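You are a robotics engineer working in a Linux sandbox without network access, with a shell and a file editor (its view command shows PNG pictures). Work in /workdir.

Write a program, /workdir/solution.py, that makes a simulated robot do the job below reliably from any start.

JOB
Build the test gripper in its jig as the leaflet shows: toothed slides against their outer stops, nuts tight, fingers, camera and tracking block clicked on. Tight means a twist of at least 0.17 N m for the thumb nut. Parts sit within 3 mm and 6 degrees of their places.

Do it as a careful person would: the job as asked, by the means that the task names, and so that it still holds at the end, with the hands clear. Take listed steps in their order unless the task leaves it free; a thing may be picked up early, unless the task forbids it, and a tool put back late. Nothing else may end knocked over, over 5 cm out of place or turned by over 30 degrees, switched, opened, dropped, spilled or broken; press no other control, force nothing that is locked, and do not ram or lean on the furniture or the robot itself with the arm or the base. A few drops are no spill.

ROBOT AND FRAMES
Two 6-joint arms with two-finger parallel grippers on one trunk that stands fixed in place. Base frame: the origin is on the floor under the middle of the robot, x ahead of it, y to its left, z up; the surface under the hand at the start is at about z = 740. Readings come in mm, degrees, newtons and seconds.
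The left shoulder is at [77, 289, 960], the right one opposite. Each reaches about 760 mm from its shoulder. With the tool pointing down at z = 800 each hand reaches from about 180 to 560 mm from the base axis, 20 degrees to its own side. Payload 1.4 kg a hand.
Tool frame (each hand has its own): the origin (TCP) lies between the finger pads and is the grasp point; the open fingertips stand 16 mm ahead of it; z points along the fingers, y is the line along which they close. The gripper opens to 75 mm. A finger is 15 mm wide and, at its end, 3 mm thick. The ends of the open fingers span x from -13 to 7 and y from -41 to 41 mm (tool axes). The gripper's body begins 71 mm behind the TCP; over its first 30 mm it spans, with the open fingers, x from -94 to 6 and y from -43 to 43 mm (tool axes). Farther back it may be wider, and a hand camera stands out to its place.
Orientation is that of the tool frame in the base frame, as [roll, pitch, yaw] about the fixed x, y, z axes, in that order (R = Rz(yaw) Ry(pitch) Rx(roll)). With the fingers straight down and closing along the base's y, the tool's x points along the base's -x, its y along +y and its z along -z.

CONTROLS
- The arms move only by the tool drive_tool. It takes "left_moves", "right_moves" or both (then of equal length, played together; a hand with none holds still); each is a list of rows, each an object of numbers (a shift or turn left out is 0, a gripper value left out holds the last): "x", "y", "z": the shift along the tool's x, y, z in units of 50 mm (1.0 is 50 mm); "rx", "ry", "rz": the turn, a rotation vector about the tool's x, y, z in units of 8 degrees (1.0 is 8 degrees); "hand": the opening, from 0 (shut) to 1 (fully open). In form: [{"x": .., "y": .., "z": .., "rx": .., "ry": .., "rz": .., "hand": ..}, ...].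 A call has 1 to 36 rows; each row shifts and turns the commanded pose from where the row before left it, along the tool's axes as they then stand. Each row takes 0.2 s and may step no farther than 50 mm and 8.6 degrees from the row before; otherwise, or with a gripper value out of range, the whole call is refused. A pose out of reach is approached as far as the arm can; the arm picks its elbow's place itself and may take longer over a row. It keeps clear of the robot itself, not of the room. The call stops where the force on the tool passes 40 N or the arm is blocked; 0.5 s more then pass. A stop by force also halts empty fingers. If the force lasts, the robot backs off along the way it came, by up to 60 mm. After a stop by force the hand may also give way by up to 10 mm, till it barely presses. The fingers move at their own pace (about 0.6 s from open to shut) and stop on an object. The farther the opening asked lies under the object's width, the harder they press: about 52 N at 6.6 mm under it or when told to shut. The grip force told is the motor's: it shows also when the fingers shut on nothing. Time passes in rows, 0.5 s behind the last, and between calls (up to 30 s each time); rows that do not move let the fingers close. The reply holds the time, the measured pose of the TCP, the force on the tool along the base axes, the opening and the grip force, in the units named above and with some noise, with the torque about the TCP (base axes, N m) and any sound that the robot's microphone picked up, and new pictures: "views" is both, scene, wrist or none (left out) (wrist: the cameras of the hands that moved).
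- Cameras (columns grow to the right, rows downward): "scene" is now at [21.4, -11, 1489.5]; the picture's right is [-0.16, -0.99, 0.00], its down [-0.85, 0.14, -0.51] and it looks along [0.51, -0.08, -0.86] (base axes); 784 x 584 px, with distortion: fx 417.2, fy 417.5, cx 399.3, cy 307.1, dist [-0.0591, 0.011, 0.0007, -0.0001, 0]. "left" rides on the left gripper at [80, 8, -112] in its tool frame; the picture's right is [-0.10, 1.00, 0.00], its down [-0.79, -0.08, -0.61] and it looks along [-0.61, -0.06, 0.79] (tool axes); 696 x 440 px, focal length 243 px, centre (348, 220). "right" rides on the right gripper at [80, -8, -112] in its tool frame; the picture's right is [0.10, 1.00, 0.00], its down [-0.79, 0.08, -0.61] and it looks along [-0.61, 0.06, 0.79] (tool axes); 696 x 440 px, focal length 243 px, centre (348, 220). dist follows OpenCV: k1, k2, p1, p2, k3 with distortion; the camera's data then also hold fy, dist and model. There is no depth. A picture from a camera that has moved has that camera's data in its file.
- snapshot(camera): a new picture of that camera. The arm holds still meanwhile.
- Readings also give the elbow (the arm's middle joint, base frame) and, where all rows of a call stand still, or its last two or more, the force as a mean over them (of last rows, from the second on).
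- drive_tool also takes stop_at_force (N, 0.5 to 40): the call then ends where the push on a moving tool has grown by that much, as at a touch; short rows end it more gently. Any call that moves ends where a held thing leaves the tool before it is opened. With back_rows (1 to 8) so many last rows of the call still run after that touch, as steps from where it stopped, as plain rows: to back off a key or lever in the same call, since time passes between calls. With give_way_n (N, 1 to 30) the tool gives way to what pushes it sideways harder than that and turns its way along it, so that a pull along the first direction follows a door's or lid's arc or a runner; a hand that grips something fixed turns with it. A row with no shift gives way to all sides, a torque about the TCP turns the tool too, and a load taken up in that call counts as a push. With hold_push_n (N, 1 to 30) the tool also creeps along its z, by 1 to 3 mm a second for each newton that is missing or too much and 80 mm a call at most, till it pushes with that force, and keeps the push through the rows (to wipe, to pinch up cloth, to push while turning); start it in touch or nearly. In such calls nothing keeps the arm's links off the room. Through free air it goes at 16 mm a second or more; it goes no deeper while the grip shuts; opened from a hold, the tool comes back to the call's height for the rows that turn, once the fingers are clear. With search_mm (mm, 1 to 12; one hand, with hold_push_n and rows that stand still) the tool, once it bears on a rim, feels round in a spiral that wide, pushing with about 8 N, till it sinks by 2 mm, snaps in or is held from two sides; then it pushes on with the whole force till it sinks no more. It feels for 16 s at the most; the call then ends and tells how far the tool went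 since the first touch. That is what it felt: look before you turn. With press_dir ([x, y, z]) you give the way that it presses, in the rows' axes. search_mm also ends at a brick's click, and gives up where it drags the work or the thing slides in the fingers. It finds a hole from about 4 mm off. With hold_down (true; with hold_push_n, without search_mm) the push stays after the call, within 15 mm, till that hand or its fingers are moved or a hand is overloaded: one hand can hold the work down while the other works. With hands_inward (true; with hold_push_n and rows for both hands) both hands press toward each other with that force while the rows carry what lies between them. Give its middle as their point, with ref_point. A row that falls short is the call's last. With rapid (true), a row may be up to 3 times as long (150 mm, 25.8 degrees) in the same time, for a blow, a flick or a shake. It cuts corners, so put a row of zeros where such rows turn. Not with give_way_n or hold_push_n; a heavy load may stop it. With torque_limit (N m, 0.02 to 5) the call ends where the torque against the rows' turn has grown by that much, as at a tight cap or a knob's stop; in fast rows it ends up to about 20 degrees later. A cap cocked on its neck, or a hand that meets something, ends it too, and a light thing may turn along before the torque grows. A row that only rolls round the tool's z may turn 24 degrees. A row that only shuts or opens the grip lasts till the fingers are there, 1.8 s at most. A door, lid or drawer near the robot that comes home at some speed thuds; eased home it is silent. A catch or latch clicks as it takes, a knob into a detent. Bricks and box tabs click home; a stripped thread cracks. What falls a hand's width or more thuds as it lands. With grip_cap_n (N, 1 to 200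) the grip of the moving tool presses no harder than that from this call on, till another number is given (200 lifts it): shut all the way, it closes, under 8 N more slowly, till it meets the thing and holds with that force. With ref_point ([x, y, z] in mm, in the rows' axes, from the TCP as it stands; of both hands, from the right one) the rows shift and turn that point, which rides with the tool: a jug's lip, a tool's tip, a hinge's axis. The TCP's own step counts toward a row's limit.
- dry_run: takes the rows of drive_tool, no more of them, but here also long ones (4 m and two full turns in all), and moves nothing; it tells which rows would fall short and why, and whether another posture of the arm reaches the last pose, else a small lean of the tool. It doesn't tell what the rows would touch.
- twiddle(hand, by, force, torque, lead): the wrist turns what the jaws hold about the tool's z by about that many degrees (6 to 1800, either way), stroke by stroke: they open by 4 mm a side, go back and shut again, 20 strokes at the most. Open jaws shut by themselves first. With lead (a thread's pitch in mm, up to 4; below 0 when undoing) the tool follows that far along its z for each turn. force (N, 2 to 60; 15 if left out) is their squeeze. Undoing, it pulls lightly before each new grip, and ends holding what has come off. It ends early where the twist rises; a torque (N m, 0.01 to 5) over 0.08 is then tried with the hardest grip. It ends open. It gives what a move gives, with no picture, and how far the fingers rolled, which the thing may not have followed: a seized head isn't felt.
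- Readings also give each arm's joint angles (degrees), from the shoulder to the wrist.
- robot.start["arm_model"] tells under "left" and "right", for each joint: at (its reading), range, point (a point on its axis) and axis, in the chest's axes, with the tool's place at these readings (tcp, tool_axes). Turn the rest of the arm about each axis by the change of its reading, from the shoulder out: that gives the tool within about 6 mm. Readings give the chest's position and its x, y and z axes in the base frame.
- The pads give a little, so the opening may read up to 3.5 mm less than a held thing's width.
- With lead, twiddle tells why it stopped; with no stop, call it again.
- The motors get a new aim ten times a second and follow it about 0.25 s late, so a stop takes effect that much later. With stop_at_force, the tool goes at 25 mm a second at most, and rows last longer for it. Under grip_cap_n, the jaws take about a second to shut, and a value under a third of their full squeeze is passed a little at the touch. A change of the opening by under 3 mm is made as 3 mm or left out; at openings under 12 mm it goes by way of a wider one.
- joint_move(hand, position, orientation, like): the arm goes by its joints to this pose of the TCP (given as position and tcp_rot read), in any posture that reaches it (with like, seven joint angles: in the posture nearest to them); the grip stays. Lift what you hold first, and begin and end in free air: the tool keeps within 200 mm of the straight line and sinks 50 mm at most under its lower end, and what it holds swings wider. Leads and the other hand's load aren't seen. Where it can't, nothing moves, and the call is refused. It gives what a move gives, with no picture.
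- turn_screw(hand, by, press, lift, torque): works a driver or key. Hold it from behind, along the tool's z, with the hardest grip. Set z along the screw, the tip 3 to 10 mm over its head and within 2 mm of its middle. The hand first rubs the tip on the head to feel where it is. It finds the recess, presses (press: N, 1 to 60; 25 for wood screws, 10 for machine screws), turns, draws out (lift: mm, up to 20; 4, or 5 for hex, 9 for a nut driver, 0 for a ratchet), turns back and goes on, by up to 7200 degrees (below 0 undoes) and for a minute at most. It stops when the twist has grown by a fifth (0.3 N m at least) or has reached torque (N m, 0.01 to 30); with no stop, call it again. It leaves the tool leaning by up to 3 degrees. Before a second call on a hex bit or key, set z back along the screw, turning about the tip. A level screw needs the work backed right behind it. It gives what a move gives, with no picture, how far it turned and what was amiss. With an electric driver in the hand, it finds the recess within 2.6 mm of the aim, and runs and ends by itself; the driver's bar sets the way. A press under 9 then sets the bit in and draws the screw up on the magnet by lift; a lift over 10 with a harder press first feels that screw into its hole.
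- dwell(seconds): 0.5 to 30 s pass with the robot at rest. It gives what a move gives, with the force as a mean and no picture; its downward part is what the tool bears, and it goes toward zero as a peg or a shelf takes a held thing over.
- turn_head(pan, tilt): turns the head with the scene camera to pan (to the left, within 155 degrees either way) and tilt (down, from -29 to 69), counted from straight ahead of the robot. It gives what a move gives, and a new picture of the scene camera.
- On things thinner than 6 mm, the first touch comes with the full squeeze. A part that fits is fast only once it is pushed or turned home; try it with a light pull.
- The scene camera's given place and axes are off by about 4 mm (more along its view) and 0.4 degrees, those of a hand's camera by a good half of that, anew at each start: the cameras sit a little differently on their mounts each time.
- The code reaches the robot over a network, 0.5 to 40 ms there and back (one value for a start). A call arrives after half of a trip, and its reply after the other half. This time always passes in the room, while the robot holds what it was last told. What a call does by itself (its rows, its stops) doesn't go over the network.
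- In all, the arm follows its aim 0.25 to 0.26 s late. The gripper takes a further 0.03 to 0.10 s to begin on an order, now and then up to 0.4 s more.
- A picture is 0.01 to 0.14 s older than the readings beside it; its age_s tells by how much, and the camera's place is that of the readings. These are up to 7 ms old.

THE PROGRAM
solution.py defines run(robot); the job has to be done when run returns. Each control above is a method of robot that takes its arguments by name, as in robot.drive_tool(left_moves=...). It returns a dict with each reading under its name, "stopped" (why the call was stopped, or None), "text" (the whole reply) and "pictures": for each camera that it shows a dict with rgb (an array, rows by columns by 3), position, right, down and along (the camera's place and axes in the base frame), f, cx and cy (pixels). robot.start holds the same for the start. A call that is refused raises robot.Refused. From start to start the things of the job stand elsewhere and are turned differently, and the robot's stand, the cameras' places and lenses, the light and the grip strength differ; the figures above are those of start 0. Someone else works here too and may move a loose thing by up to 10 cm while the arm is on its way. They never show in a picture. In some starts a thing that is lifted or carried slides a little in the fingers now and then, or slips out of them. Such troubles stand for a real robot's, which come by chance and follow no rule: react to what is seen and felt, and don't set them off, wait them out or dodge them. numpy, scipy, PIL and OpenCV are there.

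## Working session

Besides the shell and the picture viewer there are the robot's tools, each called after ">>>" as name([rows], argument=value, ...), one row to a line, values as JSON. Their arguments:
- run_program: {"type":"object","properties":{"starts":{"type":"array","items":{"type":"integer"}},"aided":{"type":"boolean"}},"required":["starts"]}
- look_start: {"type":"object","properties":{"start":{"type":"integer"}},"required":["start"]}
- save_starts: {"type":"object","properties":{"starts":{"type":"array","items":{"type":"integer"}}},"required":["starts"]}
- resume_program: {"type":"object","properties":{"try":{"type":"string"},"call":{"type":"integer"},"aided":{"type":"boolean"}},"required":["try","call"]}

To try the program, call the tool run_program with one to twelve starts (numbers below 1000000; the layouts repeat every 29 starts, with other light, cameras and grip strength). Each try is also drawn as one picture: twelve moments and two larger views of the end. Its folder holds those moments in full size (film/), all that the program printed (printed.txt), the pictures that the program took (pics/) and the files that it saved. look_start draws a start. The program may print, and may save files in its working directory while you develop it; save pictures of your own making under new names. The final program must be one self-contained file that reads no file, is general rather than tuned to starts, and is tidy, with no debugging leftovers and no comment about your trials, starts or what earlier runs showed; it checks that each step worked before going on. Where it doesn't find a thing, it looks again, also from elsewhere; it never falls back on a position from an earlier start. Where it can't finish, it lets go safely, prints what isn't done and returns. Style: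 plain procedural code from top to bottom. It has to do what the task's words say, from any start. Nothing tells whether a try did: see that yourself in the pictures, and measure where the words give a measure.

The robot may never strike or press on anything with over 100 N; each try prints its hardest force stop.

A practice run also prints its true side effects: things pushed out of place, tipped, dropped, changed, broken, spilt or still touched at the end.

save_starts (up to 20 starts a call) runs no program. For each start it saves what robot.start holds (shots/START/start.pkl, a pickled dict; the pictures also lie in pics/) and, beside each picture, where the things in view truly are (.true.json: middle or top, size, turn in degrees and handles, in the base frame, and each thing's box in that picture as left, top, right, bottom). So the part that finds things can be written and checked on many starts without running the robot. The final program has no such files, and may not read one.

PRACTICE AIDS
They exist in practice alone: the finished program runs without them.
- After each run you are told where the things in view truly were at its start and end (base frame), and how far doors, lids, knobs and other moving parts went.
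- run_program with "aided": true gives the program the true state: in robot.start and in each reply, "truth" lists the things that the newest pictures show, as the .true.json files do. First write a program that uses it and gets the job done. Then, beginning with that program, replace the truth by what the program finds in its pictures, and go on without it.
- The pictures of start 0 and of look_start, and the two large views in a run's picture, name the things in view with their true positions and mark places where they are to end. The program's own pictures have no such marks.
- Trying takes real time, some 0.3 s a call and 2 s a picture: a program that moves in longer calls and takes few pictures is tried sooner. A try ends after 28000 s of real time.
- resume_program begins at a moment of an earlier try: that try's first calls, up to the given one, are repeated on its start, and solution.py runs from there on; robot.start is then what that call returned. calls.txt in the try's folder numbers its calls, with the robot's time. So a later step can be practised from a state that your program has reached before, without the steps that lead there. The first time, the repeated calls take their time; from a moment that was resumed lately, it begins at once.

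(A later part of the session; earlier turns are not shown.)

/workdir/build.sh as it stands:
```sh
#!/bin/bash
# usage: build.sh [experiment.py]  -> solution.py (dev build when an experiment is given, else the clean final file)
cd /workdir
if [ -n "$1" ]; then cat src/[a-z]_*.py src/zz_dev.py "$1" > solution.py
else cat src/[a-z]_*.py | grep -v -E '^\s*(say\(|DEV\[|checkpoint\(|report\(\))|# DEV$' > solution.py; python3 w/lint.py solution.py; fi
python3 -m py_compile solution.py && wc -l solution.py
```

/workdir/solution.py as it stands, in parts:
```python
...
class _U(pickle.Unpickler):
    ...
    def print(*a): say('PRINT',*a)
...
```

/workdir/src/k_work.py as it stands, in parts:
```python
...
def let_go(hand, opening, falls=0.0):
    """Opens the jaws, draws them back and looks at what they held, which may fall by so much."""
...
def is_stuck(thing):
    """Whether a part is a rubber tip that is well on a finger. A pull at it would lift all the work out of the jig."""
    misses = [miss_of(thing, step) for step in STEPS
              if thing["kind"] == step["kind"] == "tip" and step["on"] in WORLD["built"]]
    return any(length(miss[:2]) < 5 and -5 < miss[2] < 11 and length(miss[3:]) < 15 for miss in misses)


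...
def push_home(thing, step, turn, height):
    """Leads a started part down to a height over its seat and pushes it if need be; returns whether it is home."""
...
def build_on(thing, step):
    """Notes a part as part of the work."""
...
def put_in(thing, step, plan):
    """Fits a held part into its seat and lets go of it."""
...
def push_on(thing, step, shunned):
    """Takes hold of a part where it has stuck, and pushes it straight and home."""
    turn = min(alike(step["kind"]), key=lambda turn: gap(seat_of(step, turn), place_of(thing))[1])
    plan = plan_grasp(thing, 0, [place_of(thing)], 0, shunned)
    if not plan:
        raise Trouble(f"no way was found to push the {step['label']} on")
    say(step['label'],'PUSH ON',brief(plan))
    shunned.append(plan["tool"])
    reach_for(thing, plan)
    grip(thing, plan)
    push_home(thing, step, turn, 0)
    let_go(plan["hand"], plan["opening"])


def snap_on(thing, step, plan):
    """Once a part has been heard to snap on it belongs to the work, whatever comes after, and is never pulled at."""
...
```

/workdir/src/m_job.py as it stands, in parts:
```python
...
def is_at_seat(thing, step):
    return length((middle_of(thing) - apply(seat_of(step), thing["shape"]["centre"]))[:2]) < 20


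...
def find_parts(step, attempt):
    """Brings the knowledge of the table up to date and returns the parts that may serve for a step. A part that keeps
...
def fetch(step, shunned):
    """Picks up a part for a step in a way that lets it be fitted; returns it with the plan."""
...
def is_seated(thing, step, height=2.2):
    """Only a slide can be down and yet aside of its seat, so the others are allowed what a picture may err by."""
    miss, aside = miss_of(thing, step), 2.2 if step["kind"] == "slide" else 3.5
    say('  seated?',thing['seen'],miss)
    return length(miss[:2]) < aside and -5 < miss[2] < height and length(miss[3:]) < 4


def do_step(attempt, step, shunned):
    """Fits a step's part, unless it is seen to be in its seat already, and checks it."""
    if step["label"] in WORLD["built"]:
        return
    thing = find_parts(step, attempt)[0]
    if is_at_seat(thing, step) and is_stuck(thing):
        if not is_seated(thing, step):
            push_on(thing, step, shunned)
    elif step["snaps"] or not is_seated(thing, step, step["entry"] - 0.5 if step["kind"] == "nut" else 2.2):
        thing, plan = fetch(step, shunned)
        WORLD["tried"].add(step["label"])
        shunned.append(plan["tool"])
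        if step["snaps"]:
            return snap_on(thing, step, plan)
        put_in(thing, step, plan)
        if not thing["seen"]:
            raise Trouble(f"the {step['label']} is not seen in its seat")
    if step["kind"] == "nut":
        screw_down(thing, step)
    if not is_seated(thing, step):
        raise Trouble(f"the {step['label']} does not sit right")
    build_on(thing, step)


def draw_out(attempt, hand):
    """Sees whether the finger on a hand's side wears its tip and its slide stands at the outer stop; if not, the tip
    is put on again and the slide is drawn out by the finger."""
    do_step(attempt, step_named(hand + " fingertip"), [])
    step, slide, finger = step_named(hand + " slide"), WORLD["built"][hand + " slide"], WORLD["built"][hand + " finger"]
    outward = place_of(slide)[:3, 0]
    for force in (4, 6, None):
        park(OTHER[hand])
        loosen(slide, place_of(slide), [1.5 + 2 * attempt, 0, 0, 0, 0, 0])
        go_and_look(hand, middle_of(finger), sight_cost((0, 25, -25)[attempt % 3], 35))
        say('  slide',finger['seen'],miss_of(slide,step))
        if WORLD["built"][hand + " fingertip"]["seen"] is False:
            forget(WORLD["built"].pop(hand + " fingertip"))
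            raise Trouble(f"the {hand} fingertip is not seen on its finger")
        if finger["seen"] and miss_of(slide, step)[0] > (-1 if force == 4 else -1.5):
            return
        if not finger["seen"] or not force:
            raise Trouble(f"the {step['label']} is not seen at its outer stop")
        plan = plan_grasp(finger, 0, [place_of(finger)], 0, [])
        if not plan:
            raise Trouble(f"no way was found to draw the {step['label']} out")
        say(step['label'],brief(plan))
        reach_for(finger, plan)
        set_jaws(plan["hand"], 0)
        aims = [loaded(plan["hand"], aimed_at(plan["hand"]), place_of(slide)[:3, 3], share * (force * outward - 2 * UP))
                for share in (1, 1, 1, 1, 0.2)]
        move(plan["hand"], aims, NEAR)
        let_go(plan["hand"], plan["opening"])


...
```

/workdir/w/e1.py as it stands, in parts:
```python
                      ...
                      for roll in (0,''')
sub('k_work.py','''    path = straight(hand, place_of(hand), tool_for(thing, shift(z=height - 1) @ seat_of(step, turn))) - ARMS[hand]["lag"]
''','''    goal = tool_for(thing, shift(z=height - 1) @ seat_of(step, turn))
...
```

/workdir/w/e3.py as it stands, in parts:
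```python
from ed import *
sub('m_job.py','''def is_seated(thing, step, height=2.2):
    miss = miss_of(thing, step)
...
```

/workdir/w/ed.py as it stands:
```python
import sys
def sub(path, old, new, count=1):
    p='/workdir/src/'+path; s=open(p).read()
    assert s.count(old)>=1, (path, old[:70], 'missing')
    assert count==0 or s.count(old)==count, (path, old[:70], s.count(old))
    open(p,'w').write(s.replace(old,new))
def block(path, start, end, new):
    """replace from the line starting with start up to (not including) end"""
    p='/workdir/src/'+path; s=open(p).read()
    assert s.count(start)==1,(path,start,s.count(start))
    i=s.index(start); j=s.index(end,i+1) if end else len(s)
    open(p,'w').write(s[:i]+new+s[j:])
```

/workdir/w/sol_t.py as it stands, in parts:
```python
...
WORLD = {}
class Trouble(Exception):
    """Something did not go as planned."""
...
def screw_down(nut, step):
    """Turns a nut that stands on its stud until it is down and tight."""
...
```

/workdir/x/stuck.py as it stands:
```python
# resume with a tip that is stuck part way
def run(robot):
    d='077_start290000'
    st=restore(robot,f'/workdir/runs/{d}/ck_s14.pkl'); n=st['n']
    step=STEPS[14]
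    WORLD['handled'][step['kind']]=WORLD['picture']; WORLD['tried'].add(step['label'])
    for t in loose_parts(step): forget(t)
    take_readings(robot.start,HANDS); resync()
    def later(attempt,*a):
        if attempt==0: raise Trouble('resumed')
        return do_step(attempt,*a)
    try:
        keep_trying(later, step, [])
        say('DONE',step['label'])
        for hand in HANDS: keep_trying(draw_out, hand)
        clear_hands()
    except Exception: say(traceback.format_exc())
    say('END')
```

>>> resume_program(try="077_start290000", call=808)

```text
start 290000: the program ran to its end; ended at 1520 s after 30 calls; force stops 0; side effects: none; picture: runs/078_start290000/film.png
truly, at the start (base frame, mm): servo motor middle [341.0, -209.0, 766.0], turned 135.0 degrees; driver card middle [615.0, -264.0, 762.0], turned -90.0 degrees; guide deck middle [688.0, 214.0, 752.0], turned -138.0 degrees; brass pinion middle [502.0, 133.0, 749.0], turned -148.0 degrees; toothed slide middle [422.0, -191.0, 753.0], turned 32.0 degrees; toothed slide middle [359.0, -365.0, 753.0], turned -116.0 degrees; slotted cover middle [396.0, 163.0, 748.0], turned 18.0 degrees; rubber fingertip middle [346.0, -150.0, 749.0], turned -43.0 degrees; rubber fingertip middle [670.0, -91.0, 749.0], turned -125.0 degrees; thumb nut middle [460.0, -68.0, 748.0], turned -145.0 degrees; gripper finger middle [545.0, -303.0, 748.0], turned -102.0 degrees; thumb nut middle [387.0, -92.0, 748.0], turned 98.0 degrees; gripper finger middle [538.0, -441.0, 748.0], turned 98.0 degrees; wrist camera middle [475.0, -410.0, 752.0], turned 175.0 degrees; tracking block middle [491.0, 211.0, 752.0], turned 39.0 degrees; tennis ball middle [389.0, 310.0, 777.0], turned -92.0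 degrees
truly, at the end (base frame, mm): guide deck middle [544.0, -70.0, 786.0], turned -90.0 degrees; brass pinion middle [545.0, -70.0, 800.0], turned 176.0 degrees; toothed slide middle [553.0, -54.0, 804.0], turned 90.0 degrees; slotted cover middle [545.0, -70.0, 807.0], turned -91.0 degrees; rubber fingertip middle [545.0, -42.0, 853.0], turned 90.0 degrees; rubber fingertip middle [545.0, -99.0, 853.0], turned -92.0 degrees; thumb nut middle [583.0, -70.0, 812.0], turned 179.0 degrees; gripper finger middle [544.0, -106.0, 832.0], turned -93.0 degrees; thumb nut middle [507.0, -70.0, 812.0], turned 83.0 degrees; gripper finger middle [545.0, -35.0, 832.0], turned 90.0 degrees; wrist camera middle [544.0, -140.0, 789.0], turned -90.0 degrees; tracking block middle [545.0, 0.0, 786.0], turned -90.0 degrees; tennis ball middle [389.0, 310.0, 777.0], turned -92.0 degrees; small grey dish middle [389.0, 310.0, 750.0], turned -92.0 degrees
```

```bash
cd /workdir; cut -c1-200 runs/078_start290000/out.txt
```

```text
[766 t1465 r690] 
[766 t1465 r690] PRINT Trouble: resumed.
[768 t1470 r692]   look scene  
[770 t1474 r694]   look right fing70 cove50 came51 deck53 hous53 jig?40 rack?38 [3.49, 3.56] 
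[772 t1477 r695]   look right hous50 jig64 rack58 deck63 cove61 fing51 came74 
[774 t1479 r697]   look right hous61 jig62 rack53 deck67 cove61 fing?30 fing48 came76 nut84 nut80 [6.36, 6.22] 
[776 t1481 r699]   look right hous47 jig66 rack80 deck69 cove64 fing79 fing?45 came80 bloc70 tip85 nut76 nut68 [8.35, 8.3] 
[776 t1481 r699]   search seat (0.8127278076078045, (0.976027397260274, 0.9733333333333334), array([ 0.7 , -0.8 ,  3.2 , -2.47,  3.93, -1.65]))
[776 t1481 r699]   seated? None [ 0.78 -0.8   3.35 -2.58  4.23 -1.77]
[776 t1481 r699] right fingertip PUSH ON plan right seat cost 28.7 w 14 32 32 grip [ 0.  0. 10.] tcp [ 0.   -3.3  12.71] lean 28 q [23. 41. 78. 31. 97. 29.]
[779 t1487 r701]   look right hous50 jig48 rack63 deck66 cove67 fing74 fing64 came73 bloc77 tip87 tip86 nut79 nut80 
[781 t1490 r703]   look right hous53 jig49 rack60 deck63 cove63 fing80 fing66 came73 bloc76 tip81 tip88 nut78 nut79 
[781 t1490 r703]   at grasp: miss [-0.19 -0.79  0.34  0.1  -0.1   0.14] lag [ 0.2  -0.6   0.19 -0.06  0.41  0.34]
[782 t1492 r704]   width 13.3 14 51.6
[784 t1493 r707]   look right nut79 tip84 fing57 tip81 fing76 cove69 came72 deck66 hous52 nut78 jig58 bloc81 rack66 [8.99, 9.2] 
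[784 t1493 r707]   pushed 0 [ 0.47  1.34 -0.25 -0.23  0.72 -0.03] [-0.4  0.1  1.3]
[787 t1497 r710]   look right hous53 jig51 rack65 deck63 cove67 fing78 fing58 came75 bloc80 tip87 tip86 nut79 nut82 
[787 t1497 r710]   seated? True [ 0.63  0.98 -0.74  0.36  0.41 -0.44]
[787 t1497 r710] DONE right fingertip
[790 t1507 r713]   look left hous53 jig59 deck77 cove77 fing84 bloc71 tip79 tip73 nut84 
[790 t1507 r713]   slide True [-0.71  0.13  0.46 -0.38 -0.01 -0.09]
[793 t1516 r716]   look right hous69 jig?28 rack69 deck83 cove72 fing81 fing69 came72 tip84 tip83 nut81 [7.94, 7.92] 
[793 t1516 r716]   slide True [-0.53 -0.41  0.62  0.25 -0.06 -0.54]
[794 t1520 r717] END
```

```bash
cd /workdir/w; python3 - <<'E'
from ed import *
block('m_job.py','def do_step(attempt, step, shunned):','def draw_out(attempt, hand):','''def is_entered(thing, step):
    """Whether a part stands far enough in its seat to be left there."""
    if step["kind"] == "tip":
        return is_at_seat(thing, step) and is_stuck(thing)
    return not step["snaps"] and is_seated(thing, step, step["entry"] - 0.5 if step["kind"] == "nut" else 2.2)


def do_step(attempt, step, shunned):
    """Fits a step's part, unless it is seen to be in its seat already, and checks it."""
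    if step["label"] in WORLD["built"]:
        return
    thing = find_parts(step, attempt)[0]
    if not is_entered(thing, step):
        thing, plan = fetch(step, shunned)
        WORLD["tried"].add(step["label"])
        shunned.append(plan["tool"])
        if step["snaps"]:
            return snap_on(thing, step, plan)
        put_in(thing, step, plan)
        if not thing["seen"]:
            raise Trouble(f"the {step['label']} is not seen in its seat")
    if step["kind"] == "nut":
        screw_down(thing, step)
    if is_stuck(thing) and not is_seated(thing, step, 1.2):
        push_on(thing, step, shunned)
    if not is_seated(thing, step):
        raise Trouble(f"the {step['label']} does not sit right")
    build_on(thing, step)


''')
sub('k_work.py','''    push_home(thing, step, turn, 0)
    let_go(plan["hand"], plan["opening"])
''','''    push_home(thing, step, turn, 0)
    let_go(plan["hand"], plan["opening"])
    if not thing["seen"]:
        raise Trouble(f"the {step['label']} is not seen in its seat")
''')
E
cd ..; sed -n '/^def is_seated/,/^def draw_out/p' src/m_job.py; ./build.sh x/stuck.py
```

```text
def is_seated(thing, step, height=2.2):
    """Only a slide can be down and yet aside of its seat, so the others are allowed what a picture may err by."""
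    miss, aside = miss_of(thing, step), 2.2 if step["kind"] == "slide" else 3.5
    say('  seated?',thing['seen'],miss)
    return length(miss[:2]) < aside and -5 < miss[2] < height and length(miss[3:]) < 4


def is_entered(thing, step):
    """Whether a part stands far enough in its seat to be left there."""
    if step["kind"] == "tip":
        return is_at_seat(thing, step) and is_stuck(thing)
    return not step["snaps"] and is_seated(thing, step, step["entry"] - 0.5 if step["kind"] == "nut" else 2.2)


def do_step(attempt, step, shunned):
    """Fits a step's part, unless it is seen to be in its seat already, and checks it."""
    if step["label"] in WORLD["built"]:
        return
    thing = find_parts(step, attempt)[0]
    if not is_entered(thing, step):
        thing, plan = fetch(step, shunned)
        WORLD["tried"].add(step["label"])
        shunned.append(plan["tool"])
        if step["snaps"]:
            return snap_on(thing, step, plan)
        put_in(thing, step, plan)
        if not thing["seen"]:
            raise Trouble(f"the {step['label']} is not seen in its seat")
    if step["kind"] == "nut":
        screw_down(thing, step)
    if is_stuck(thing) and not is_seated(thing, step, 1.2):
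        push_on(thing, step, shunned)
    if not is_seated(thing, step):
        raise Trouble(f"the {step['label']} does not sit right")
    build_on(thing, step)


def draw_out(attempt, hand):
3004 solution.py
```

>>> resume_program(try="077_start290000", call=808)

```text
start 290000: the program ran to its end; ended at 1520 s after 30 calls; force stops 0; side effects: none; picture: runs/079_start290000/film.png
truly, at the start (base frame, mm): servo motor middle [341.0, -209.0, 766.0], turned 135.0 degrees; driver card middle [615.0, -264.0, 762.0], turned -90.0 degrees; guide deck middle [688.0, 214.0, 752.0], turned -138.0 degrees; brass pinion middle [502.0, 133.0, 749.0], turned -148.0 degrees; toothed slide middle [422.0, -191.0, 753.0], turned 32.0 degrees; toothed slide middle [359.0, -365.0, 753.0], turned -116.0 degrees; slotted cover middle [396.0, 163.0, 748.0], turned 18.0 degrees; rubber fingertip middle [346.0, -150.0, 749.0], turned -43.0 degrees; rubber fingertip middle [670.0, -91.0, 749.0], turned -125.0 degrees; thumb nut middle [460.0, -68.0, 748.0], turned -145.0 degrees; gripper finger middle [545.0, -303.0, 748.0], turned -102.0 degrees; thumb nut middle [387.0, -92.0, 748.0], turned 98.0 degrees; gripper finger middle [538.0, -441.0, 748.0], turned 98.0 degrees; wrist camera middle [475.0, -410.0, 752.0], turned 175.0 degrees; tracking block middle [491.0, 211.0, 752.0], turned 39.0 degrees; tennis ball middle [389.0, 310.0, 777.0], turned -92.0 degrees
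truly, at the end (base frame, mm): guide deck middle [544.0, -70.0, 786.0], turned -90.0 degrees; brass pinion middle [545.0, -70.0, 800.0], turned 176.0 degrees; toothed slide middle [553.0, -54.0, 804.0], turned 90.0 degrees; slotted cover middle [545.0, -70.0, 807.0], turned -91.0 degrees; rubber fingertip middle [545.0, -42.0, 853.0], turned 90.0 degrees; rubber fingertip middle [545.0, -99.0, 853.0], turned -92.0 degrees; thumb nut middle [583.0, -70.0, 812.0], turned 179.0 degrees; gripper finger middle [544.0, -106.0, 832.0], turned -93.0 degrees; thumb nut middle [507.0, -70.0, 812.0], turned 83.0 degrees; gripper finger middle [545.0, -35.0, 832.0], turned 90.0 degrees; wrist camera middle [544.0, -140.0, 789.0], turned -90.0 degrees; tracking block middle [545.0, 0.0, 786.0], turned -90.0 degrees; tennis ball middle [389.0, 310.0, 777.0], turned -92.0 degrees; small grey dish middle [389.0, 310.0, 750.0], turned -92.0 degrees
```

```bash
cd /workdir; ./build.sh; cp solution.py old/final_080.py; md5sum solution.py; python3 - <<'E'
import random
random.seed(15)
lay=list(range(29)); random.shuffle(lay)
S=[29*random.randrange(100,34000)+k for k in lay]
print(S[:12]);print(S[12:24]);print(S[24:])
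E
```

```text
unused top: []
unused in plan_slanted_grasp ['row']
unused in retighten ['attempt']
blank runs: []
2901 solution.py
64fe728e7b9dfc339d97f6cb1420923e  solution.py
[974791, 802003, 442677, 868675, 800866, 933443, 152961, 879277, 687022, 837823, 601894, 859260]
[772817, 128024, 934658, 38522, 374857, 269577, 330147, 35935, 547631, 943658, 291196, 192710]
[223765, 754342, 93019, 142738, 893612]
```

>>> run_program(starts=[974791,802003,442677,868675,800866,933443,152961,879277,687022,837823,601894,859260])

```text
start 974791: the program ran to its end; ended at 1802 s after 945 calls; force stops 0; side effects: none; picture: runs/080_start974791/film.png
truly, at the start (base frame, mm): servo motor middle [423.0, 212.0, 766.0], turned 42.0 degrees; driver card middle [615.0, -114.0, 762.0], turned -90.0 degrees; guide deck middle [528.0, 261.0, 752.0], turned -114.0 degrees; brass pinion middle [409.0, 397.0, 749.0], turned -153.0 degrees; toothed slide middle [422.0, -96.0, 753.0], turned -175.0 degrees; toothed slide middle [486.0, -168.0, 753.0], turned -119.0 degrees; slotted cover middle [678.0, 239.0, 748.0], turned -179.0 degrees; rubber fingertip middle [669.0, -27.0, 749.0], turned -62.0 degrees; rubber fingertip middle [352.0, 12.0, 749.0], turned -95.0 degrees; thumb nut middle [442.0, 68.0, 748.0], turned 173.0 degrees; gripper finger middle [455.0, -23.0, 748.0], turned 141.0 degrees; thumb nut middle [347.0, -29.0, 748.0], turned -156.0 degrees; gripper finger middle [567.0, -189.0, 751.0], turned -105.0 degrees; wrist camera middle [520.0, -243.0, 752.0], turned -151.0 degrees; tracking block middle [604.0, 400.0, 752.0], turned -143.0 degrees; gripper housing middle [545.0, 80.0, 779.0], turned -90.0 degrees
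truly, at the end (base frame, mm): guide deck middle [545.0, 80.0, 786.0], turned -91.0 degrees; brass pinion middle [545.0, 80.0, 800.0], turned 178.0 degrees; toothed slide middle [553.0, 96.0, 804.0], turned 89.0 degrees; toothed slide middle [536.0, 63.0, 804.0], turned -91.0 degrees; slotted cover middle [545.0, 80.0, 807.0], turned 89.0 degrees; rubber fingertip middle [544.0, 51.0, 853.0], turned -91.0 degrees; rubber fingertip middle [546.0, 108.0, 853.0], turned -90.0 degrees; thumb nut middle [583.0, 80.0, 812.0], turned 138.0 degrees; gripper finger middle [545.0, 115.0, 832.0], turned 90.0 degrees; thumb nut middle [507.0, 80.0, 812.0], turned 170.0 degrees; gripper finger middle [544.0, 44.0, 832.0], turned -91.0 degrees; wrist camera middle [544.0, 10.0, 789.0], turned -90.0 degrees; tracking block middle [546.0, 150.0, 786.0], turned -91.0 degrees; tennis ball middle [570.0, 514.0, 777.0], turned -80.0 degrees; small grey dish middle [570.0, 514.0, 750.0], turned -80.0 degrees
The servo is in place.
The driver card is in place.
The guide deck is in place.
The pinion is in place.
The left slide is in place.
The right slide is in place.
The cover is in place.
The far thumb nut is in place.
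The near thumb nut is in place.
The tracking block is in place.
The wrist camera is in place.
The left finger is in place.
The right finger is in place.
The left fingertip is in place.
The right fingertip is in place.
The gripper is built.

start 802003: the program ran to its end; ended at 1703 s after 907 calls; force stops 0; side effects: none; picture: runs/080_start802003/film.png
truly, at the start (base frame, mm): servo motor middle [370.0, 240.0, 766.0], turned 81.0 degrees; driver card middle [615.0, -264.0, 762.0], turned -90.0 degrees; guide deck middle [531.0, 114.0, 752.0], turned -86.0 degrees; brass pinion middle [402.0, 157.0, 749.0], turned 71.0 degrees; toothed slide middle [431.0, -208.0, 753.0], turned -172.0 degrees; toothed slide middle [382.0, -346.0, 753.0], turned -107.0 degrees; slotted cover middle [730.0, 169.0, 748.0], turned -58.0 degrees; rubber fingertip middle [564.0, -218.0, 749.0], turned 97.0 degrees; rubber fingertip middle [435.0, -25.0, 749.0], turned 175.0 degrees; thumb nut middle [391.0, 99.0, 748.0], turned -108.0 degrees; gripper finger middle [607.0, -298.0, 753.0], turned 116.0 degrees; thumb nut middle [439.0, -72.0, 748.0], turned 70.0 degrees; gripper finger middle [566.0, -385.0, 748.0], turned 3.0 degrees; wrist camera middle [456.0, -360.0, 752.0], turned 77.0 degrees; tracking block middle [517.0, 215.0, 752.0], turned -19.0 degrees; gripper housing middle [545.0, -70.0, 779.0], turned -90.0 degrees
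truly, at the end (base frame, mm): guide deck middle [544.0, -70.0, 786.0], turned -90.0 degrees; brass pinion middle [545.0, -70.0, 800.0], turned 0.0 degrees; toothed slide middle [553.0, -53.0, 804.0], turned 90.0 degrees; slotted cover middle [545.0, -70.0, 807.0], turned -90.0 degrees; rubber fingertip middle [545.0, -99.0, 853.0], turned 89.0 degrees; rubber fingertip middle [545.0, -41.0, 853.0], turned 90.0 degrees; thumb nut middle [507.0, -70.0, 812.0], turned 30.0 degrees; gripper finger middle [545.0, -34.0, 832.0], turned 90.0 degrees; thumb nut middle [583.0, -70.0, 812.0], turned -29.0 degrees; gripper finger middle [545.0, -107.0, 832.0], turned -91.0 degrees; wrist camera middle [544.0, -140.0, 789.0], turned -90.0 degrees; tracking block middle [545.0, 0.0, 786.0], turned -89.0 degrees; tennis ball middle [506.0, 379.0, 777.0], turned -113.0 degrees; small grey dish middle [506.0, 379.0, 750.0], turned -113.0 degrees
The servo is in place.
The driver card is in place.
The guide deck is in place.
The pinion is in place.
The left slide is in place.
The right slide is in place.
Trouble: the cover slipped out of the hand.
The cover is in place.
The far thumb nut is in place.
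The near thumb nut is in place.
The tracking block is in place.
The wrist camera is in place.
Trouble: the right arm was stopped: stopped in row 4 (right hand): the held thing left the tool; the commanded pose is now the measured one.
The left finger is in place.
The right finger is in place.
The left fingertip is in place.
The right fingertip is in place.
The gripper is built.

start 442677: the program ran to its end; ended at 1980 s after 1036 calls; force stops 0; side effects: none; picture: runs/080_start442677/film.png
truly, at the start (base frame, mm): servo motor middle [471.0, 215.0, 766.0], turned -71.0 degrees; driver card middle [565.0, -214.0, 762.0], turned -90.0 degrees; guide deck middle [371.0, 157.0, 752.0], turned -116.0 degrees; brass pinion middle [327.0, 296.0, 749.0], turned -88.0 degrees; toothed slide middle [394.0, -165.0, 753.0], turned 85.0 degrees; toothed slide middle [405.0, -403.0, 753.0], turned 3.0 degrees; slotted cover middle [650.0, 13.0, 748.0], turned -34.0 degrees; rubber fingertip middle [300.0, -33.0, 749.0], turned 20.0 degrees; rubber fingertip middle [581.0, -412.0, 749.0], turned -44.0 degrees; thumb nut middle [405.0, 62.0, 748.0], turned -86.0 degrees; gripper finger middle [520.0, -301.0, 748.0], turned -164.0 degrees; thumb nut middle [300.0, -176.0, 748.0], turned 72.0 degrees; gripper finger middle [652.0, -407.0, 748.0], turned 56.0 degrees; wrist camera middle [379.0, -293.0, 752.0], turned 3.0 degrees; tracking block middle [373.0, 266.0, 752.0], turned -80.0 degrees; tennis ball middle [384.0, 392.0, 777.0], turned -70.0 degrees
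truly, at the end (base frame, mm): guide deck middle [495.0, -21.0, 786.0], turned -90.0 degrees; brass pinion middle [495.0, -21.0, 800.0], turned -179.0 degrees; toothed slide middle [503.0, -4.0, 804.0], turned 90.0 degrees; slotted cover middle [495.0, -21.0, 807.0], turned -90.0 degrees; rubber fingertip middle [495.0, 8.0, 853.0], turned 89.0 degrees; rubber fingertip middle [495.0, -50.0, 853.0], turned -91.0 degrees; thumb nut middle [533.0, -21.0, 812.0], turned 117.0 degrees; gripper finger middle [495.0, 15.0, 832.0], turned 89.0 degrees; thumb nut middle [457.0, -21.0, 812.0], turned 73.0 degrees; gripper finger middle [495.0, -57.0, 832.0], turned -91.0 degrees; wrist camera middle [495.0, -91.0, 789.0], turned -90.0 degrees; tracking block middle [495.0, 49.0, 786.0], turned -90.0 degrees; tennis ball middle [384.0, 392.0, 777.0], turned -70.0 degrees; small grey dish middle [384.0, 392.0, 750.0], turned -70.0 degrees
The servo is in place.
The driver card is in place.
The guide deck is in place.
The pinion is in place.
The left slide is in place.
The right slide is in place.
The cover is in place.
The far thumb nut is in place.
Trouble: the right arm was stopped: stopped in row 5 (right hand): the held thing left the tool; the commanded pose is now the measured one.
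Trouble: the nut has turned in the jaws, and its tilt can't be told from above.
The near thumb nut is in place.
The tracking block is in place.
The wrist camera is in place.
The left finger is in place.
The right finger is in place.
The left fingertip is in place.
The right fingertip is in place.
The gripper is built.

start 868675: the program ran to its end; ended at 1518 s after 814 calls; force stops 0; side effects: none; picture: runs/080_start868675/film.png
truly, at the start (base frame, mm): servo motor middle [438.0, -235.0, 766.0], turned -25.0 degrees; driver card middle [565.0, -264.0, 762.0], turned -90.0 degrees; guide deck middle [469.0, 96.0, 752.0], turned -86.0 degrees; brass pinion middle [328.0, -101.0, 749.0], turned 42.0 degrees; toothed slide middle [367.0, -304.0, 753.0], turned 114.0 degrees; toothed slide middle [284.0, -337.0, 753.0], turned 54.0 degrees; slotted cover middle [650.0, 74.0, 748.0], turned 18.0 degrees; rubber fingertip middle [386.0, -374.0, 749.0], turned 65.0 degrees; rubber fingertip middle [435.0, -183.0, 749.0], turned 39.0 degrees; thumb nut middle [382.0, 128.0, 748.0], turned -71.0 degrees; gripper finger middle [448.0, -323.0, 748.0], turned 170.0 degrees; thumb nut middle [398.0, -102.0, 748.0], turned -69.0 degrees; gripper finger middle [676.0, -265.0, 748.0], turned -106.0 degrees; wrist camera middle [370.0, -222.0, 752.0], turned -119.0 degrees; tracking block middle [376.0, 182.0, 752.0], turned 79.0 degrees; gripper housing middle [495.0, -70.0, 779.0], turned -90.0 degrees
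truly, at the end (base frame, mm): guide deck middle [494.0, -70.0, 786.0], turned -90.0 degrees; brass pinion middle [495.0, -70.0, 800.0], turned 91.0 degrees; toothed slide middle [502.0, -53.0, 804.0], turned 90.0 degrees; slotted cover middle [494.0, -70.0, 807.0], turned -90.0 degrees; rubber fingertip middle [494.0, -41.0, 853.0], turned 89.0 degrees; rubber fingertip middle [495.0, -100.0, 853.0], turned 89.0 degrees; thumb nut middle [457.0, -70.0, 812.0], turned 177.0 degrees; gripper finger middle [495.0, -34.0, 832.0], turned 89.0 degrees; thumb nut middle [533.0, -71.0, 812.0], turned -68.0 degrees; gripper finger middle [494.0, -107.0, 832.0], turned -91.0 degrees; wrist camera middle [494.0, -140.0, 789.0], turned -91.0 degrees; tracking block middle [495.0, 0.0, 786.0], turned -91.0 degrees; tennis ball middle [378.0, 360.0, 777.0], turned -70.0 degrees; small grey dish middle [378.0, 360.0, 750.0], turned -70.0 degrees
The servo is in place.
The driver card is in place.
The guide deck is in place.
The pinion is in place.
The left slide is in place.
The right slide is in place.
The cover is in place.
The far thumb nut is in place.
The near thumb nut is in place.
The tracking block is in place.
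The wrist camera is in place.
The left finger is in place.
The right finger is in place.
The left fingertip is in place.
The right fingertip is in place.
The gripper is built.

start 800866: the program ran to its end; ended at 1758 s after 908 calls; force stops 0; side effects: none; picture: runs/080_start800866/film.png
truly, at the start (base frame, mm): servo motor middle [365.0, 228.0, 766.0], turned 83.0 degrees; driver card middle [615.0, -264.0, 762.0], turned -90.0 degrees; guide deck middle [408.0, 48.0, 752.0], turned 68.0 degrees; brass pinion middle [417.0, 338.0, 749.0], turned 13.0 degrees; toothed slide middle [496.0, -272.0, 753.0], turned 32.0 degrees; toothed slide middle [527.0, -416.0, 753.0], turned 123.0 degrees; slotted cover middle [619.0, 89.0, 748.0], turned 177.0 degrees; rubber fingertip middle [415.0, -243.0, 749.0], turned -100.0 degrees; rubber fingertip middle [424.0, -130.0, 749.0], turned -11.0 degrees; thumb nut middle [461.0, -173.0, 748.0], turned -161.0 degrees; gripper finger middle [599.0, -358.0, 753.0], turned 131.0 degrees; thumb nut middle [344.0, -147.0, 748.0], turned 63.0 degrees; gripper finger middle [639.0, -411.0, 751.0], turned -86.0 degrees; wrist camera middle [453.0, -332.0, 752.0], turned 14.0 degrees; tracking block middle [364.0, 171.0, 752.0], turned 165.0 degrees; tennis ball middle [535.0, 351.0, 777.0], turned -71.0 degrees
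truly, at the end (base frame, mm): guide deck middle [545.0, -70.0, 786.0], turned 90.0 degrees; brass pinion middle [545.0, -70.0, 800.0], turned 90.0 degrees; toothed slide middle [553.0, -53.0, 804.0], turned 89.0 degrees; slotted cover middle [545.0, -70.0, 807.0], turned 90.0 degrees; rubber fingertip middle [545.0, -99.0, 853.0], turned 89.0 degrees; rubber fingertip middle [545.0, -41.0, 853.0], turned -90.0 degrees; thumb nut middle [583.0, -70.0, 812.0], turned -154.0 degrees; gripper finger middle [545.0, -34.0, 832.0], turned 91.0 degrees; thumb nut middle [507.0, -70.0, 812.0], turned -162.0 degrees; gripper finger middle [545.0, -106.0, 832.0], turned -91.0 degrees; wrist camera middle [544.0, -140.0, 789.0], turned -90.0 degrees; tracking block middle [546.0, 0.0, 786.0], turned -90.0 degrees; tennis ball middle [535.0, 351.0, 777.0], turned -71.0 degrees; small grey dish middle [535.0, 351.0, 750.0], turned -71.0 degrees
The servo is in place.
The driver card is in place.
The guide deck is in place.
The pinion is in place.
The left slide is in place.
Trouble: the slide is not where it was.
The right slide is in place.
The cover is in place.
The far thumb nut is in place.
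The near thumb nut is in place.
The tracking block is in place.
The wrist camera is in place.
The left finger is in place.
The right finger is in place.
The left fingertip is in place.
The right fingertip is in place.
The gripper is built.

start 933443: the program ran to its end; ended at 1808 s after 960 calls; force stops 0; side effects: none; picture: runs/080_start933443/film.png
truly, at the start (base frame, mm): servo motor middle [545.0, 145.0, 766.0], turned 141.0 degrees; driver card middle [565.0, -214.0, 762.0], turned -90.0 degrees; guide deck middle [441.0, 165.0, 752.0], turned -85.0 degrees; brass pinion middle [387.0, -4.0, 749.0], turned -80.0 degrees; toothed slide middle [333.0, -168.0, 753.0], turned 27.0 degrees; toothed slide middle [385.0, -322.0, 753.0], turned -71.0 degrees; slotted cover middle [537.0, 331.0, 748.0], turned 115.0 degrees; rubber fingertip middle [469.0, -333.0, 749.0], turned 5.0 degrees; rubber fingertip middle [598.0, -152.0, 749.0], turned 120.0 degrees; thumb nut middle [367.0, 41.0, 748.0], turned -93.0 degrees; gripper finger middle [702.0, -254.0, 748.0], turned -176.0 degrees; thumb nut middle [330.0, -49.0, 748.0], turned 128.0 degrees; gripper finger middle [662.0, -280.0, 748.0], turned 179.0 degrees; wrist camera middle [451.0, -281.0, 752.0], turned 62.0 degrees; tracking block middle [413.0, 78.0, 752.0], turned -163.0 degrees; tennis ball middle [402.0, 413.0, 777.0], turned -98.0 degrees
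truly, at the end (base frame, mm): guide deck middle [494.0, -21.0, 786.0], turned -90.0 degrees; brass pinion middle [495.0, -21.0, 800.0], turned -180.0 degrees; toothed slide middle [503.0, -4.0, 804.0], turned 90.0 degrees; slotted cover middle [495.0, -21.0, 807.0], turned 90.0 degrees; rubber fingertip middle [495.0, 8.0, 853.0], turned 91.0 degrees; rubber fingertip middle [495.0, -50.0, 853.0], turned 88.0 degrees; thumb nut middle [533.0, -21.0, 812.0], turned -143.0 degrees; gripper finger middle [494.0, -57.0, 832.0], turned -92.0 degrees; thumb nut middle [457.0, -21.0, 812.0], turned 77.0 degrees; gripper finger middle [495.0, 15.0, 832.0], turned 91.0 degrees; wrist camera middle [495.0, -91.0, 789.0], turned -90.0 degrees; tracking block middle [495.0, 49.0, 786.0], turned -91.0 degrees; tennis ball middle [402.0, 413.0, 777.0], turned -98.0 degrees; small grey dish middle [402.0, 413.0, 750.0], turned -98.0 degrees
Trouble: the right arm was stopped: stopped in row 5 (right hand): the held thing left the tool; the commanded pose is now the measured one.
The servo is in place.
The driver card is in place.
The guide deck is in place.
The pinion is in place.
The left slide is in place.
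The right slide is in place.
The cover is in place.
The far thumb nut is in place.
The near thumb nut is in place.
The tracking block is in place.
The wrist camera is in place.
The left finger is in place.
The right finger is in place.
The left fingertip is in place.
The right fingertip is in place.
The gripper is built.

start 152961: the program ran to its end; ended at 1625 s after 848 calls; force stops 0; side effects: none; picture: runs/080_start152961/film.png
truly, at the start (base frame, mm): servo motor middle [291.0, 112.0, 766.0], turned 127.0 degrees; driver card middle [565.0, -114.0, 762.0], turned -90.0 degrees; guide deck middle [406.0, 259.0, 752.0], turned 173.0 degrees; brass pinion middle [439.0, -74.0, 749.0], turned 38.0 degrees; toothed slide middle [384.0, -112.0, 753.0], turned -99.0 degrees; toothed slide middle [389.0, -330.0, 753.0], turned -7.0 degrees; slotted cover middle [630.0, 200.0, 748.0], turned -22.0 degrees; rubber fingertip middle [569.0, -344.0, 749.0], turned -32.0 degrees; rubber fingertip middle [466.0, -192.0, 749.0], turned -25.0 degrees; thumb nut middle [372.0, 116.0, 748.0], turned -144.0 degrees; gripper finger middle [565.0, -168.0, 772.0], turned -90.0 degrees; thumb nut middle [407.0, -6.0, 748.0], turned -19.0 degrees; gripper finger middle [584.0, -242.0, 753.0], turned 1.0 degrees; wrist camera middle [365.0, -189.0, 752.0], turned 163.0 degrees; tracking block middle [536.0, 378.0, 752.0], turned 179.0 degrees; gripper housing middle [495.0, 80.0, 779.0], turned -90.0 degrees
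truly, at the end (base frame, mm): guide deck middle [494.0, 79.0, 786.0], turned 90.0 degrees; slotted cover middle [494.0, 79.0, 807.0], turned -90.0 degrees; rubber fingertip middle [494.0, 50.0, 853.0], turned -90.0 degrees; rubber fingertip middle [494.0, 108.0, 853.0], turned -90.0 degrees; thumb nut middle [457.0, 79.0, 812.0], turned 165.0 degrees; gripper finger middle [494.0, 115.0, 832.0], turned 90.0 degrees; thumb nut middle [533.0, 79.0, 812.0], turned -158.0 degrees; gripper finger middle [494.0, 43.0, 832.0], turned -90.0 degrees; wrist camera middle [495.0, 9.0, 789.0], turned -90.0 degrees; tracking block middle [495.0, 149.0, 786.0], turned -91.0 degrees; tennis ball middle [356.0, 418.0, 777.0], turned -66.0 degrees; small grey dish middle [356.0, 418.0, 750.0], turned -66.0 degrees
The servo is in place.
The driver card is in place.
The guide deck is in place.
The pinion is in place.
The left slide is in place.
The right slide is in place.
The cover is in place.
The far thumb nut is in place.
The near thumb nut is in place.
The tracking block is in place.
The wrist camera is in place.
The left finger is in place.
The right finger is in place.
The left fingertip is in place.
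The right fingertip is in place.
The gripper is built.

start 879277: the program ran to its end; ended at 1566 s after 830 calls; force stops 0; side effects: none; picture: runs/080_start879277/film.png
truly, at the start (base frame, mm): servo motor middle [383.0, 120.0, 766.0], turned 122.0 degrees; driver card middle [565.0, -114.0, 762.0], turned -90.0 degrees; guide deck middle [323.0, 413.0, 752.0], turned -169.0 degrees; brass pinion middle [561.0, 349.0, 749.0], turned -141.0 degrees; toothed slide middle [360.0, -16.0, 753.0], turned -166.0 degrees; toothed slide middle [331.0, -236.0, 753.0], turned 99.0 degrees; slotted cover middle [514.0, 261.0, 748.0], turned 86.0 degrees; rubber fingertip middle [589.0, 139.0, 749.0], turned 96.0 degrees; rubber fingertip middle [649.0, 130.0, 749.0], turned 180.0 degrees; thumb nut middle [424.0, 266.0, 748.0], turned -148.0 degrees; gripper finger middle [584.0, -155.0, 753.0], turned -59.0 degrees; thumb nut middle [323.0, 59.0, 748.0], turned -27.0 degrees; gripper finger middle [584.0, -192.0, 753.0], turned 161.0 degrees; wrist camera middle [351.0, -142.0, 752.0], turned 55.0 degrees; tracking block middle [321.0, 310.0, 752.0], turned -29.0 degrees; tennis ball middle [457.0, 526.0, 777.0], turned -84.0 degrees
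truly, at the end (base frame, mm): guide deck middle [494.0, 80.0, 786.0], turned 90.0 degrees; brass pinion middle [494.0, 81.0, 800.0], turned 180.0 degrees; toothed slide middle [503.0, 98.0, 804.0], turned 90.0 degrees; slotted cover middle [494.0, 80.0, 807.0], turned -90.0 degrees; rubber fingertip middle [495.0, 109.0, 853.0], turned 90.0 degrees; rubber fingertip middle [495.0, 51.0, 853.0], turned -91.0 degrees; thumb nut middle [457.0, 80.0, 812.0], turned -32.0 degrees; gripper finger middle [495.0, 44.0, 832.0], turned -91.0 degrees; thumb nut middle [533.0, 80.0, 812.0], turned -174.0 degrees; gripper finger middle [495.0, 117.0, 832.0], turned 90.0 degrees; wrist camera middle [495.0, 10.0, 789.0], turned -90.0 degrees; tracking block middle [495.0, 150.0, 786.0], turned -90.0 degrees; tennis ball middle [457.0, 526.0, 777.0], turned -84.0 degrees; small grey dish middle [457.0, 526.0, 750.0], turned -84.0 degrees
The servo is in place.
The driver card is in place.
The guide deck is in place.
The pinion is in place.
The left slide is in place.
The right slide is in place.
The cover is in place.
The far thumb nut is in place.
The near thumb nut is in place.
The tracking block is in place.
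The wrist camera is in place.
The left finger is in place.
The right finger is in place.
The left fingertip is in place.
The right fingertip is in place.
The gripper is built.

start 687022: the program ran to its end; ended at 1794 s after 921 calls; force stops 0; side effects: none; picture: runs/080_start687022/film.png
truly, at the start (base frame, mm): servo motor middle [309.0, -211.0, 766.0], turned -84.0 degrees; driver card middle [565.0, -264.0, 762.0], turned -90.0 degrees; guide deck middle [327.0, 140.0, 752.0], turned -42.0 degrees; brass pinion middle [380.0, 12.0, 749.0], turned -124.0 degrees; toothed slide middle [427.0, -258.0, 753.0], turned 83.0 degrees; toothed slide middle [330.0, -351.0, 753.0], turned 130.0 degrees; slotted cover middle [573.0, 183.0, 748.0], turned 135.0 degrees; rubber fingertip middle [581.0, -27.0, 749.0], turned 67.0 degrees; rubber fingertip middle [668.0, -250.0, 749.0], turned -102.0 degrees; thumb nut middle [309.0, -4.0, 748.0], turned -151.0 degrees; gripper finger middle [480.0, -286.0, 748.0], turned 156.0 degrees; thumb nut middle [401.0, -143.0, 748.0], turned -46.0 degrees; gripper finger middle [447.0, -441.0, 748.0], turned -115.0 degrees; wrist camera middle [346.0, -288.0, 752.0], turned -99.0 degrees; tracking block middle [460.0, 61.0, 752.0], turned -146.0 degrees; gripper housing middle [495.0, -70.0, 779.0], turned -90.0 degrees
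truly, at the end (base frame, mm): guide deck middle [494.0, -70.0, 786.0], turned -90.0 degrees; brass pinion middle [494.0, -70.0, 800.0], turned 179.0 degrees; toothed slide middle [502.0, -53.0, 804.0], turned 89.0 degrees; slotted cover middle [494.0, -70.0, 807.0], turned 90.0 degrees; rubber fingertip middle [494.0, -98.0, 853.0], turned 90.0 degrees; rubber fingertip middle [494.0, -41.0, 853.0], turned -91.0 degrees; thumb nut middle [457.0, -70.0, 812.0], turned -157.0 degrees; gripper finger middle [494.0, -34.0, 832.0], turned 89.0 degrees; thumb nut middle [533.0, -70.0, 812.0], turned -88.0 degrees; gripper finger middle [494.0, -106.0, 832.0], turned -90.0 degrees; wrist camera middle [495.0, -140.0, 789.0], turned -90.0 degrees; tracking block middle [495.0, 0.0, 786.0], turned -89.0 degrees; tennis ball middle [562.0, 336.0, 777.0], turned -114.0 degrees
The servo is in place.
The driver card is in place.
The guide deck is in place.
The pinion is in place.
The left slide is in place.
The right slide is in place.
The cover is in place.
The far thumb nut is in place.
The near thumb nut is in place.
The tracking block is in place.
The wrist camera is in place.
The left finger is in place.
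The right finger is in place.
The left fingertip is in place.
The right fingertip is in place.
The gripper is built.

start 837823: the program ran to its end; ended at 1662 s after 880 calls; force stops 0; side effects: none; picture: runs/080_start837823/film.png
truly, at the start (base frame, mm): servo motor middle [656.0, 35.0, 766.0], turned -20.0 degrees; driver card middle [615.0, -264.0, 762.0], turned -90.0 degrees; guide deck middle [584.0, 294.0, 752.0], turned 20.0 degrees; brass pinion middle [431.0, 26.0, 749.0], turned -38.0 degrees; toothed slide middle [422.0, -174.0, 753.0], turned 78.0 degrees; toothed slide middle [455.0, -249.0, 753.0], turned 148.0 degrees; slotted cover middle [478.0, 151.0, 748.0], turned -18.0 degrees; rubber fingertip middle [553.0, -217.0, 749.0], turned 12.0 degrees; rubber fingertip middle [655.0, -150.0, 749.0], turned 29.0 degrees; thumb nut middle [428.0, -102.0, 748.0], turned 17.0 degrees; gripper finger middle [582.0, -305.0, 752.0], turned -96.0 degrees; thumb nut middle [359.0, -168.0, 748.0], turned 81.0 degrees; gripper finger middle [694.0, -312.0, 748.0], turned 124.0 degrees; wrist camera middle [459.0, -464.0, 752.0], turned -47.0 degrees; tracking block middle [370.0, 231.0, 752.0], turned 90.0 degrees; tennis ball middle [394.0, 359.0, 777.0], turned -67.0 degrees
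truly, at the end (base frame, mm): guide deck middle [544.0, -70.0, 786.0], turned -90.0 degrees; brass pinion middle [545.0, -70.0, 800.0], turned -90.0 degrees; toothed slide middle [553.0, -54.0, 804.0], turned 90.0 degrees; slotted cover middle [544.0, -70.0, 807.0], turned -90.0 degrees; rubber fingertip middle [545.0, -41.0, 853.0], turned -90.0 degrees; rubber fingertip middle [545.0, -100.0, 853.0], turned 88.0 degrees; thumb nut middle [507.0, -70.0, 812.0], turned 53.0 degrees; gripper finger middle [544.0, -35.0, 832.0], turned 90.0 degrees; thumb nut middle [583.0, -70.0, 812.0], turned 78.0 degrees; gripper finger middle [545.0, -107.0, 832.0], turned -91.0 degrees; wrist camera middle [545.0, -140.0, 789.0], turned -90.0 degrees; tracking block middle [545.0, 0.0, 786.0], turned -90.0 degrees; tennis ball middle [394.0, 359.0, 777.0], turned -67.0 degrees; small grey dish middle [394.0, 359.0, 750.0], turned -67.0 degrees
The servo is in place.
The driver card is in place.
Trouble: the deck is not where it was.
The guide deck is in place.
The pinion is in place.
The left slide is in place.
The right slide is in place.
The cover is in place.
The far thumb nut is in place.
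The near thumb nut is in place.
The tracking block is in place.
The wrist camera is in place.
The left finger is in place.
The right finger is in place.
The left fingertip is in place.
The right fingertip is in place.
The gripper is built.

start 601894: the program ran to its end; ended at 1893 s after 1002 calls; force stops 0; side effects: none; picture: runs/080_start601894/film.png
truly, at the start (base frame, mm): servo motor middle [438.0, 299.0, 766.0], turned -167.0 degrees; driver card middle [565.0, -214.0, 762.0], turned -90.0 degrees; guide deck middle [456.0, 192.0, 752.0], turned -170.0 degrees; brass pinion middle [334.0, 55.0, 749.0], turned -19.0 degrees; toothed slide middle [486.0, -203.0, 753.0], turned 94.0 degrees; toothed slide middle [387.0, -197.0, 753.0], turned -157.0 degrees; slotted cover middle [635.0, 221.0, 748.0], turned 58.0 degrees; rubber fingertip middle [382.0, -127.0, 749.0], turned 65.0 degrees; rubber fingertip middle [606.0, 19.0, 749.0], turned 99.0 degrees; thumb nut middle [404.0, -18.0, 748.0], turned 17.0 degrees; gripper finger middle [643.0, -144.0, 748.0], turned 1.0 degrees; thumb nut middle [321.0, -174.0, 748.0], turned 119.0 degrees; gripper finger middle [543.0, -346.0, 753.0], turned -67.0 degrees; wrist camera middle [397.0, -341.0, 752.0], turned 72.0 degrees; tracking block middle [672.0, 13.0, 752.0], turned 15.0 degrees; gripper housing middle [495.0, -20.0, 779.0], turned -90.0 degrees
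truly, at the end (base frame, mm): guide deck middle [495.0, -20.0, 786.0], turned 90.0 degrees; brass pinion middle [495.0, -20.0, 800.0], turned -4.0 degrees; toothed slide middle [503.0, -4.0, 804.0], turned 90.0 degrees; toothed slide middle [487.0, -36.0, 804.0], turned -91.0 degrees; slotted cover middle [495.0, -20.0, 807.0], turned 90.0 degrees; rubber fingertip middle [495.0, 8.0, 853.0], turned 91.0 degrees; rubber fingertip middle [495.0, -48.0, 853.0], turned 89.0 degrees; thumb nut middle [457.0, -20.0, 812.0], turned 33.0 degrees; gripper finger middle [495.0, -55.0, 832.0], turned -91.0 degrees; thumb nut middle [533.0, -20.0, 812.0], turned -29.0 degrees; gripper finger middle [495.0, 15.0, 832.0], turned 90.0 degrees; wrist camera middle [495.0, -90.0, 789.0], turned -90.0 degrees; tracking block middle [495.0, 50.0, 786.0], turned -90.0 degrees; tennis ball middle [438.0, 432.0, 777.0], turned -77.0 degrees; small grey dish middle [438.0, 432.0, 750.0], turned -77.0 degrees
The servo is in place.
The driver card is in place.
The guide deck is in place.
The pinion is in place.
The left slide is in place.
The right slide is in place.
The cover is in place.
The far thumb nut is in place.
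The near thumb nut is in place.
Trouble: the jaws did not get round the block.
The tracking block is in place.
The wrist camera is in place.
The left finger is in place.
The right finger is in place.
The left fingertip is in place.
The right fingertip is in place.
The gripper is built.

start 859260: the program ran to its end; ended at 1839 s after 1009 calls; force stops 0; side effects: none; picture: runs/080_start859260/film.png
truly, at the start (base frame, mm): servo motor middle [369.0, 214.0, 766.0], turned -54.0 degrees; driver card middle [615.0, -214.0, 762.0], turned -90.0 degrees; guide deck middle [517.0, 165.0, 752.0], turned -85.0 degrees; brass pinion middle [393.0, 95.0, 749.0], turned 55.0 degrees; toothed slide middle [369.0, -182.0, 753.0], turned -71.0 degrees; toothed slide middle [481.0, -334.0, 753.0], turned 66.0 degrees; slotted cover middle [677.0, 190.0, 748.0], turned -56.0 degrees; rubber fingertip middle [657.0, -72.0, 749.0], turned -48.0 degrees; rubber fingertip middle [686.0, -155.0, 749.0], turned -32.0 degrees; thumb nut middle [406.0, 6.0, 748.0], turned -90.0 degrees; gripper finger middle [449.0, -249.0, 748.0], turned -146.0 degrees; thumb nut middle [433.0, -75.0, 748.0], turned -86.0 degrees; gripper finger middle [590.0, -399.0, 748.0], turned 92.0 degrees; wrist camera middle [363.0, -388.0, 752.0], turned -147.0 degrees; tracking block middle [341.0, 127.0, 752.0], turned 110.0 degrees; gripper housing middle [545.0, -20.0, 779.0], turned -90.0 degrees
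truly, at the end (base frame, mm): guide deck middle [545.0, -21.0, 786.0], turned -90.0 degrees; brass pinion middle [545.0, -21.0, 800.0], turned 2.0 degrees; toothed slide middle [553.0, -3.0, 804.0], turned 90.0 degrees; slotted cover middle [545.0, -21.0, 807.0], turned -90.0 degrees; rubber fingertip middle [545.0, 9.0, 853.0], turned -91.0 degrees; rubber fingertip middle [545.0, -50.0, 853.0], turned 90.0 degrees; thumb nut middle [507.0, -21.0, 812.0], turned -87.0 degrees; gripper finger middle [545.0, 16.0, 832.0], turned 89.0 degrees; thumb nut middle [583.0, -20.0, 812.0], turned -125.0 degrees; gripper finger middle [545.0, -57.0, 832.0], turned -90.0 degrees; wrist camera middle [546.0, -91.0, 789.0], turned -90.0 degrees; tracking block middle [545.0, 49.0, 786.0], turned -90.0 degrees; tennis ball middle [482.0, 418.0, 777.0], turned -87.0 degrees; small grey dish middle [482.0, 418.0, 750.0], turned -87.0 degrees
The servo is in place.
The driver card is in place.
The guide deck is in place.
The pinion is in place.
The left slide is in place.
The right slide is in place.
The cover is in place.
The far thumb nut is in place.
The near thumb nut is in place.
The tracking block is in place.
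The wrist camera is in place.
The left finger is in place.
The right finger is in place.
The left fingertip is in place.
Trouble: the right fingertip does not go in.
The right fingertip is in place.
The gripper is built.
```

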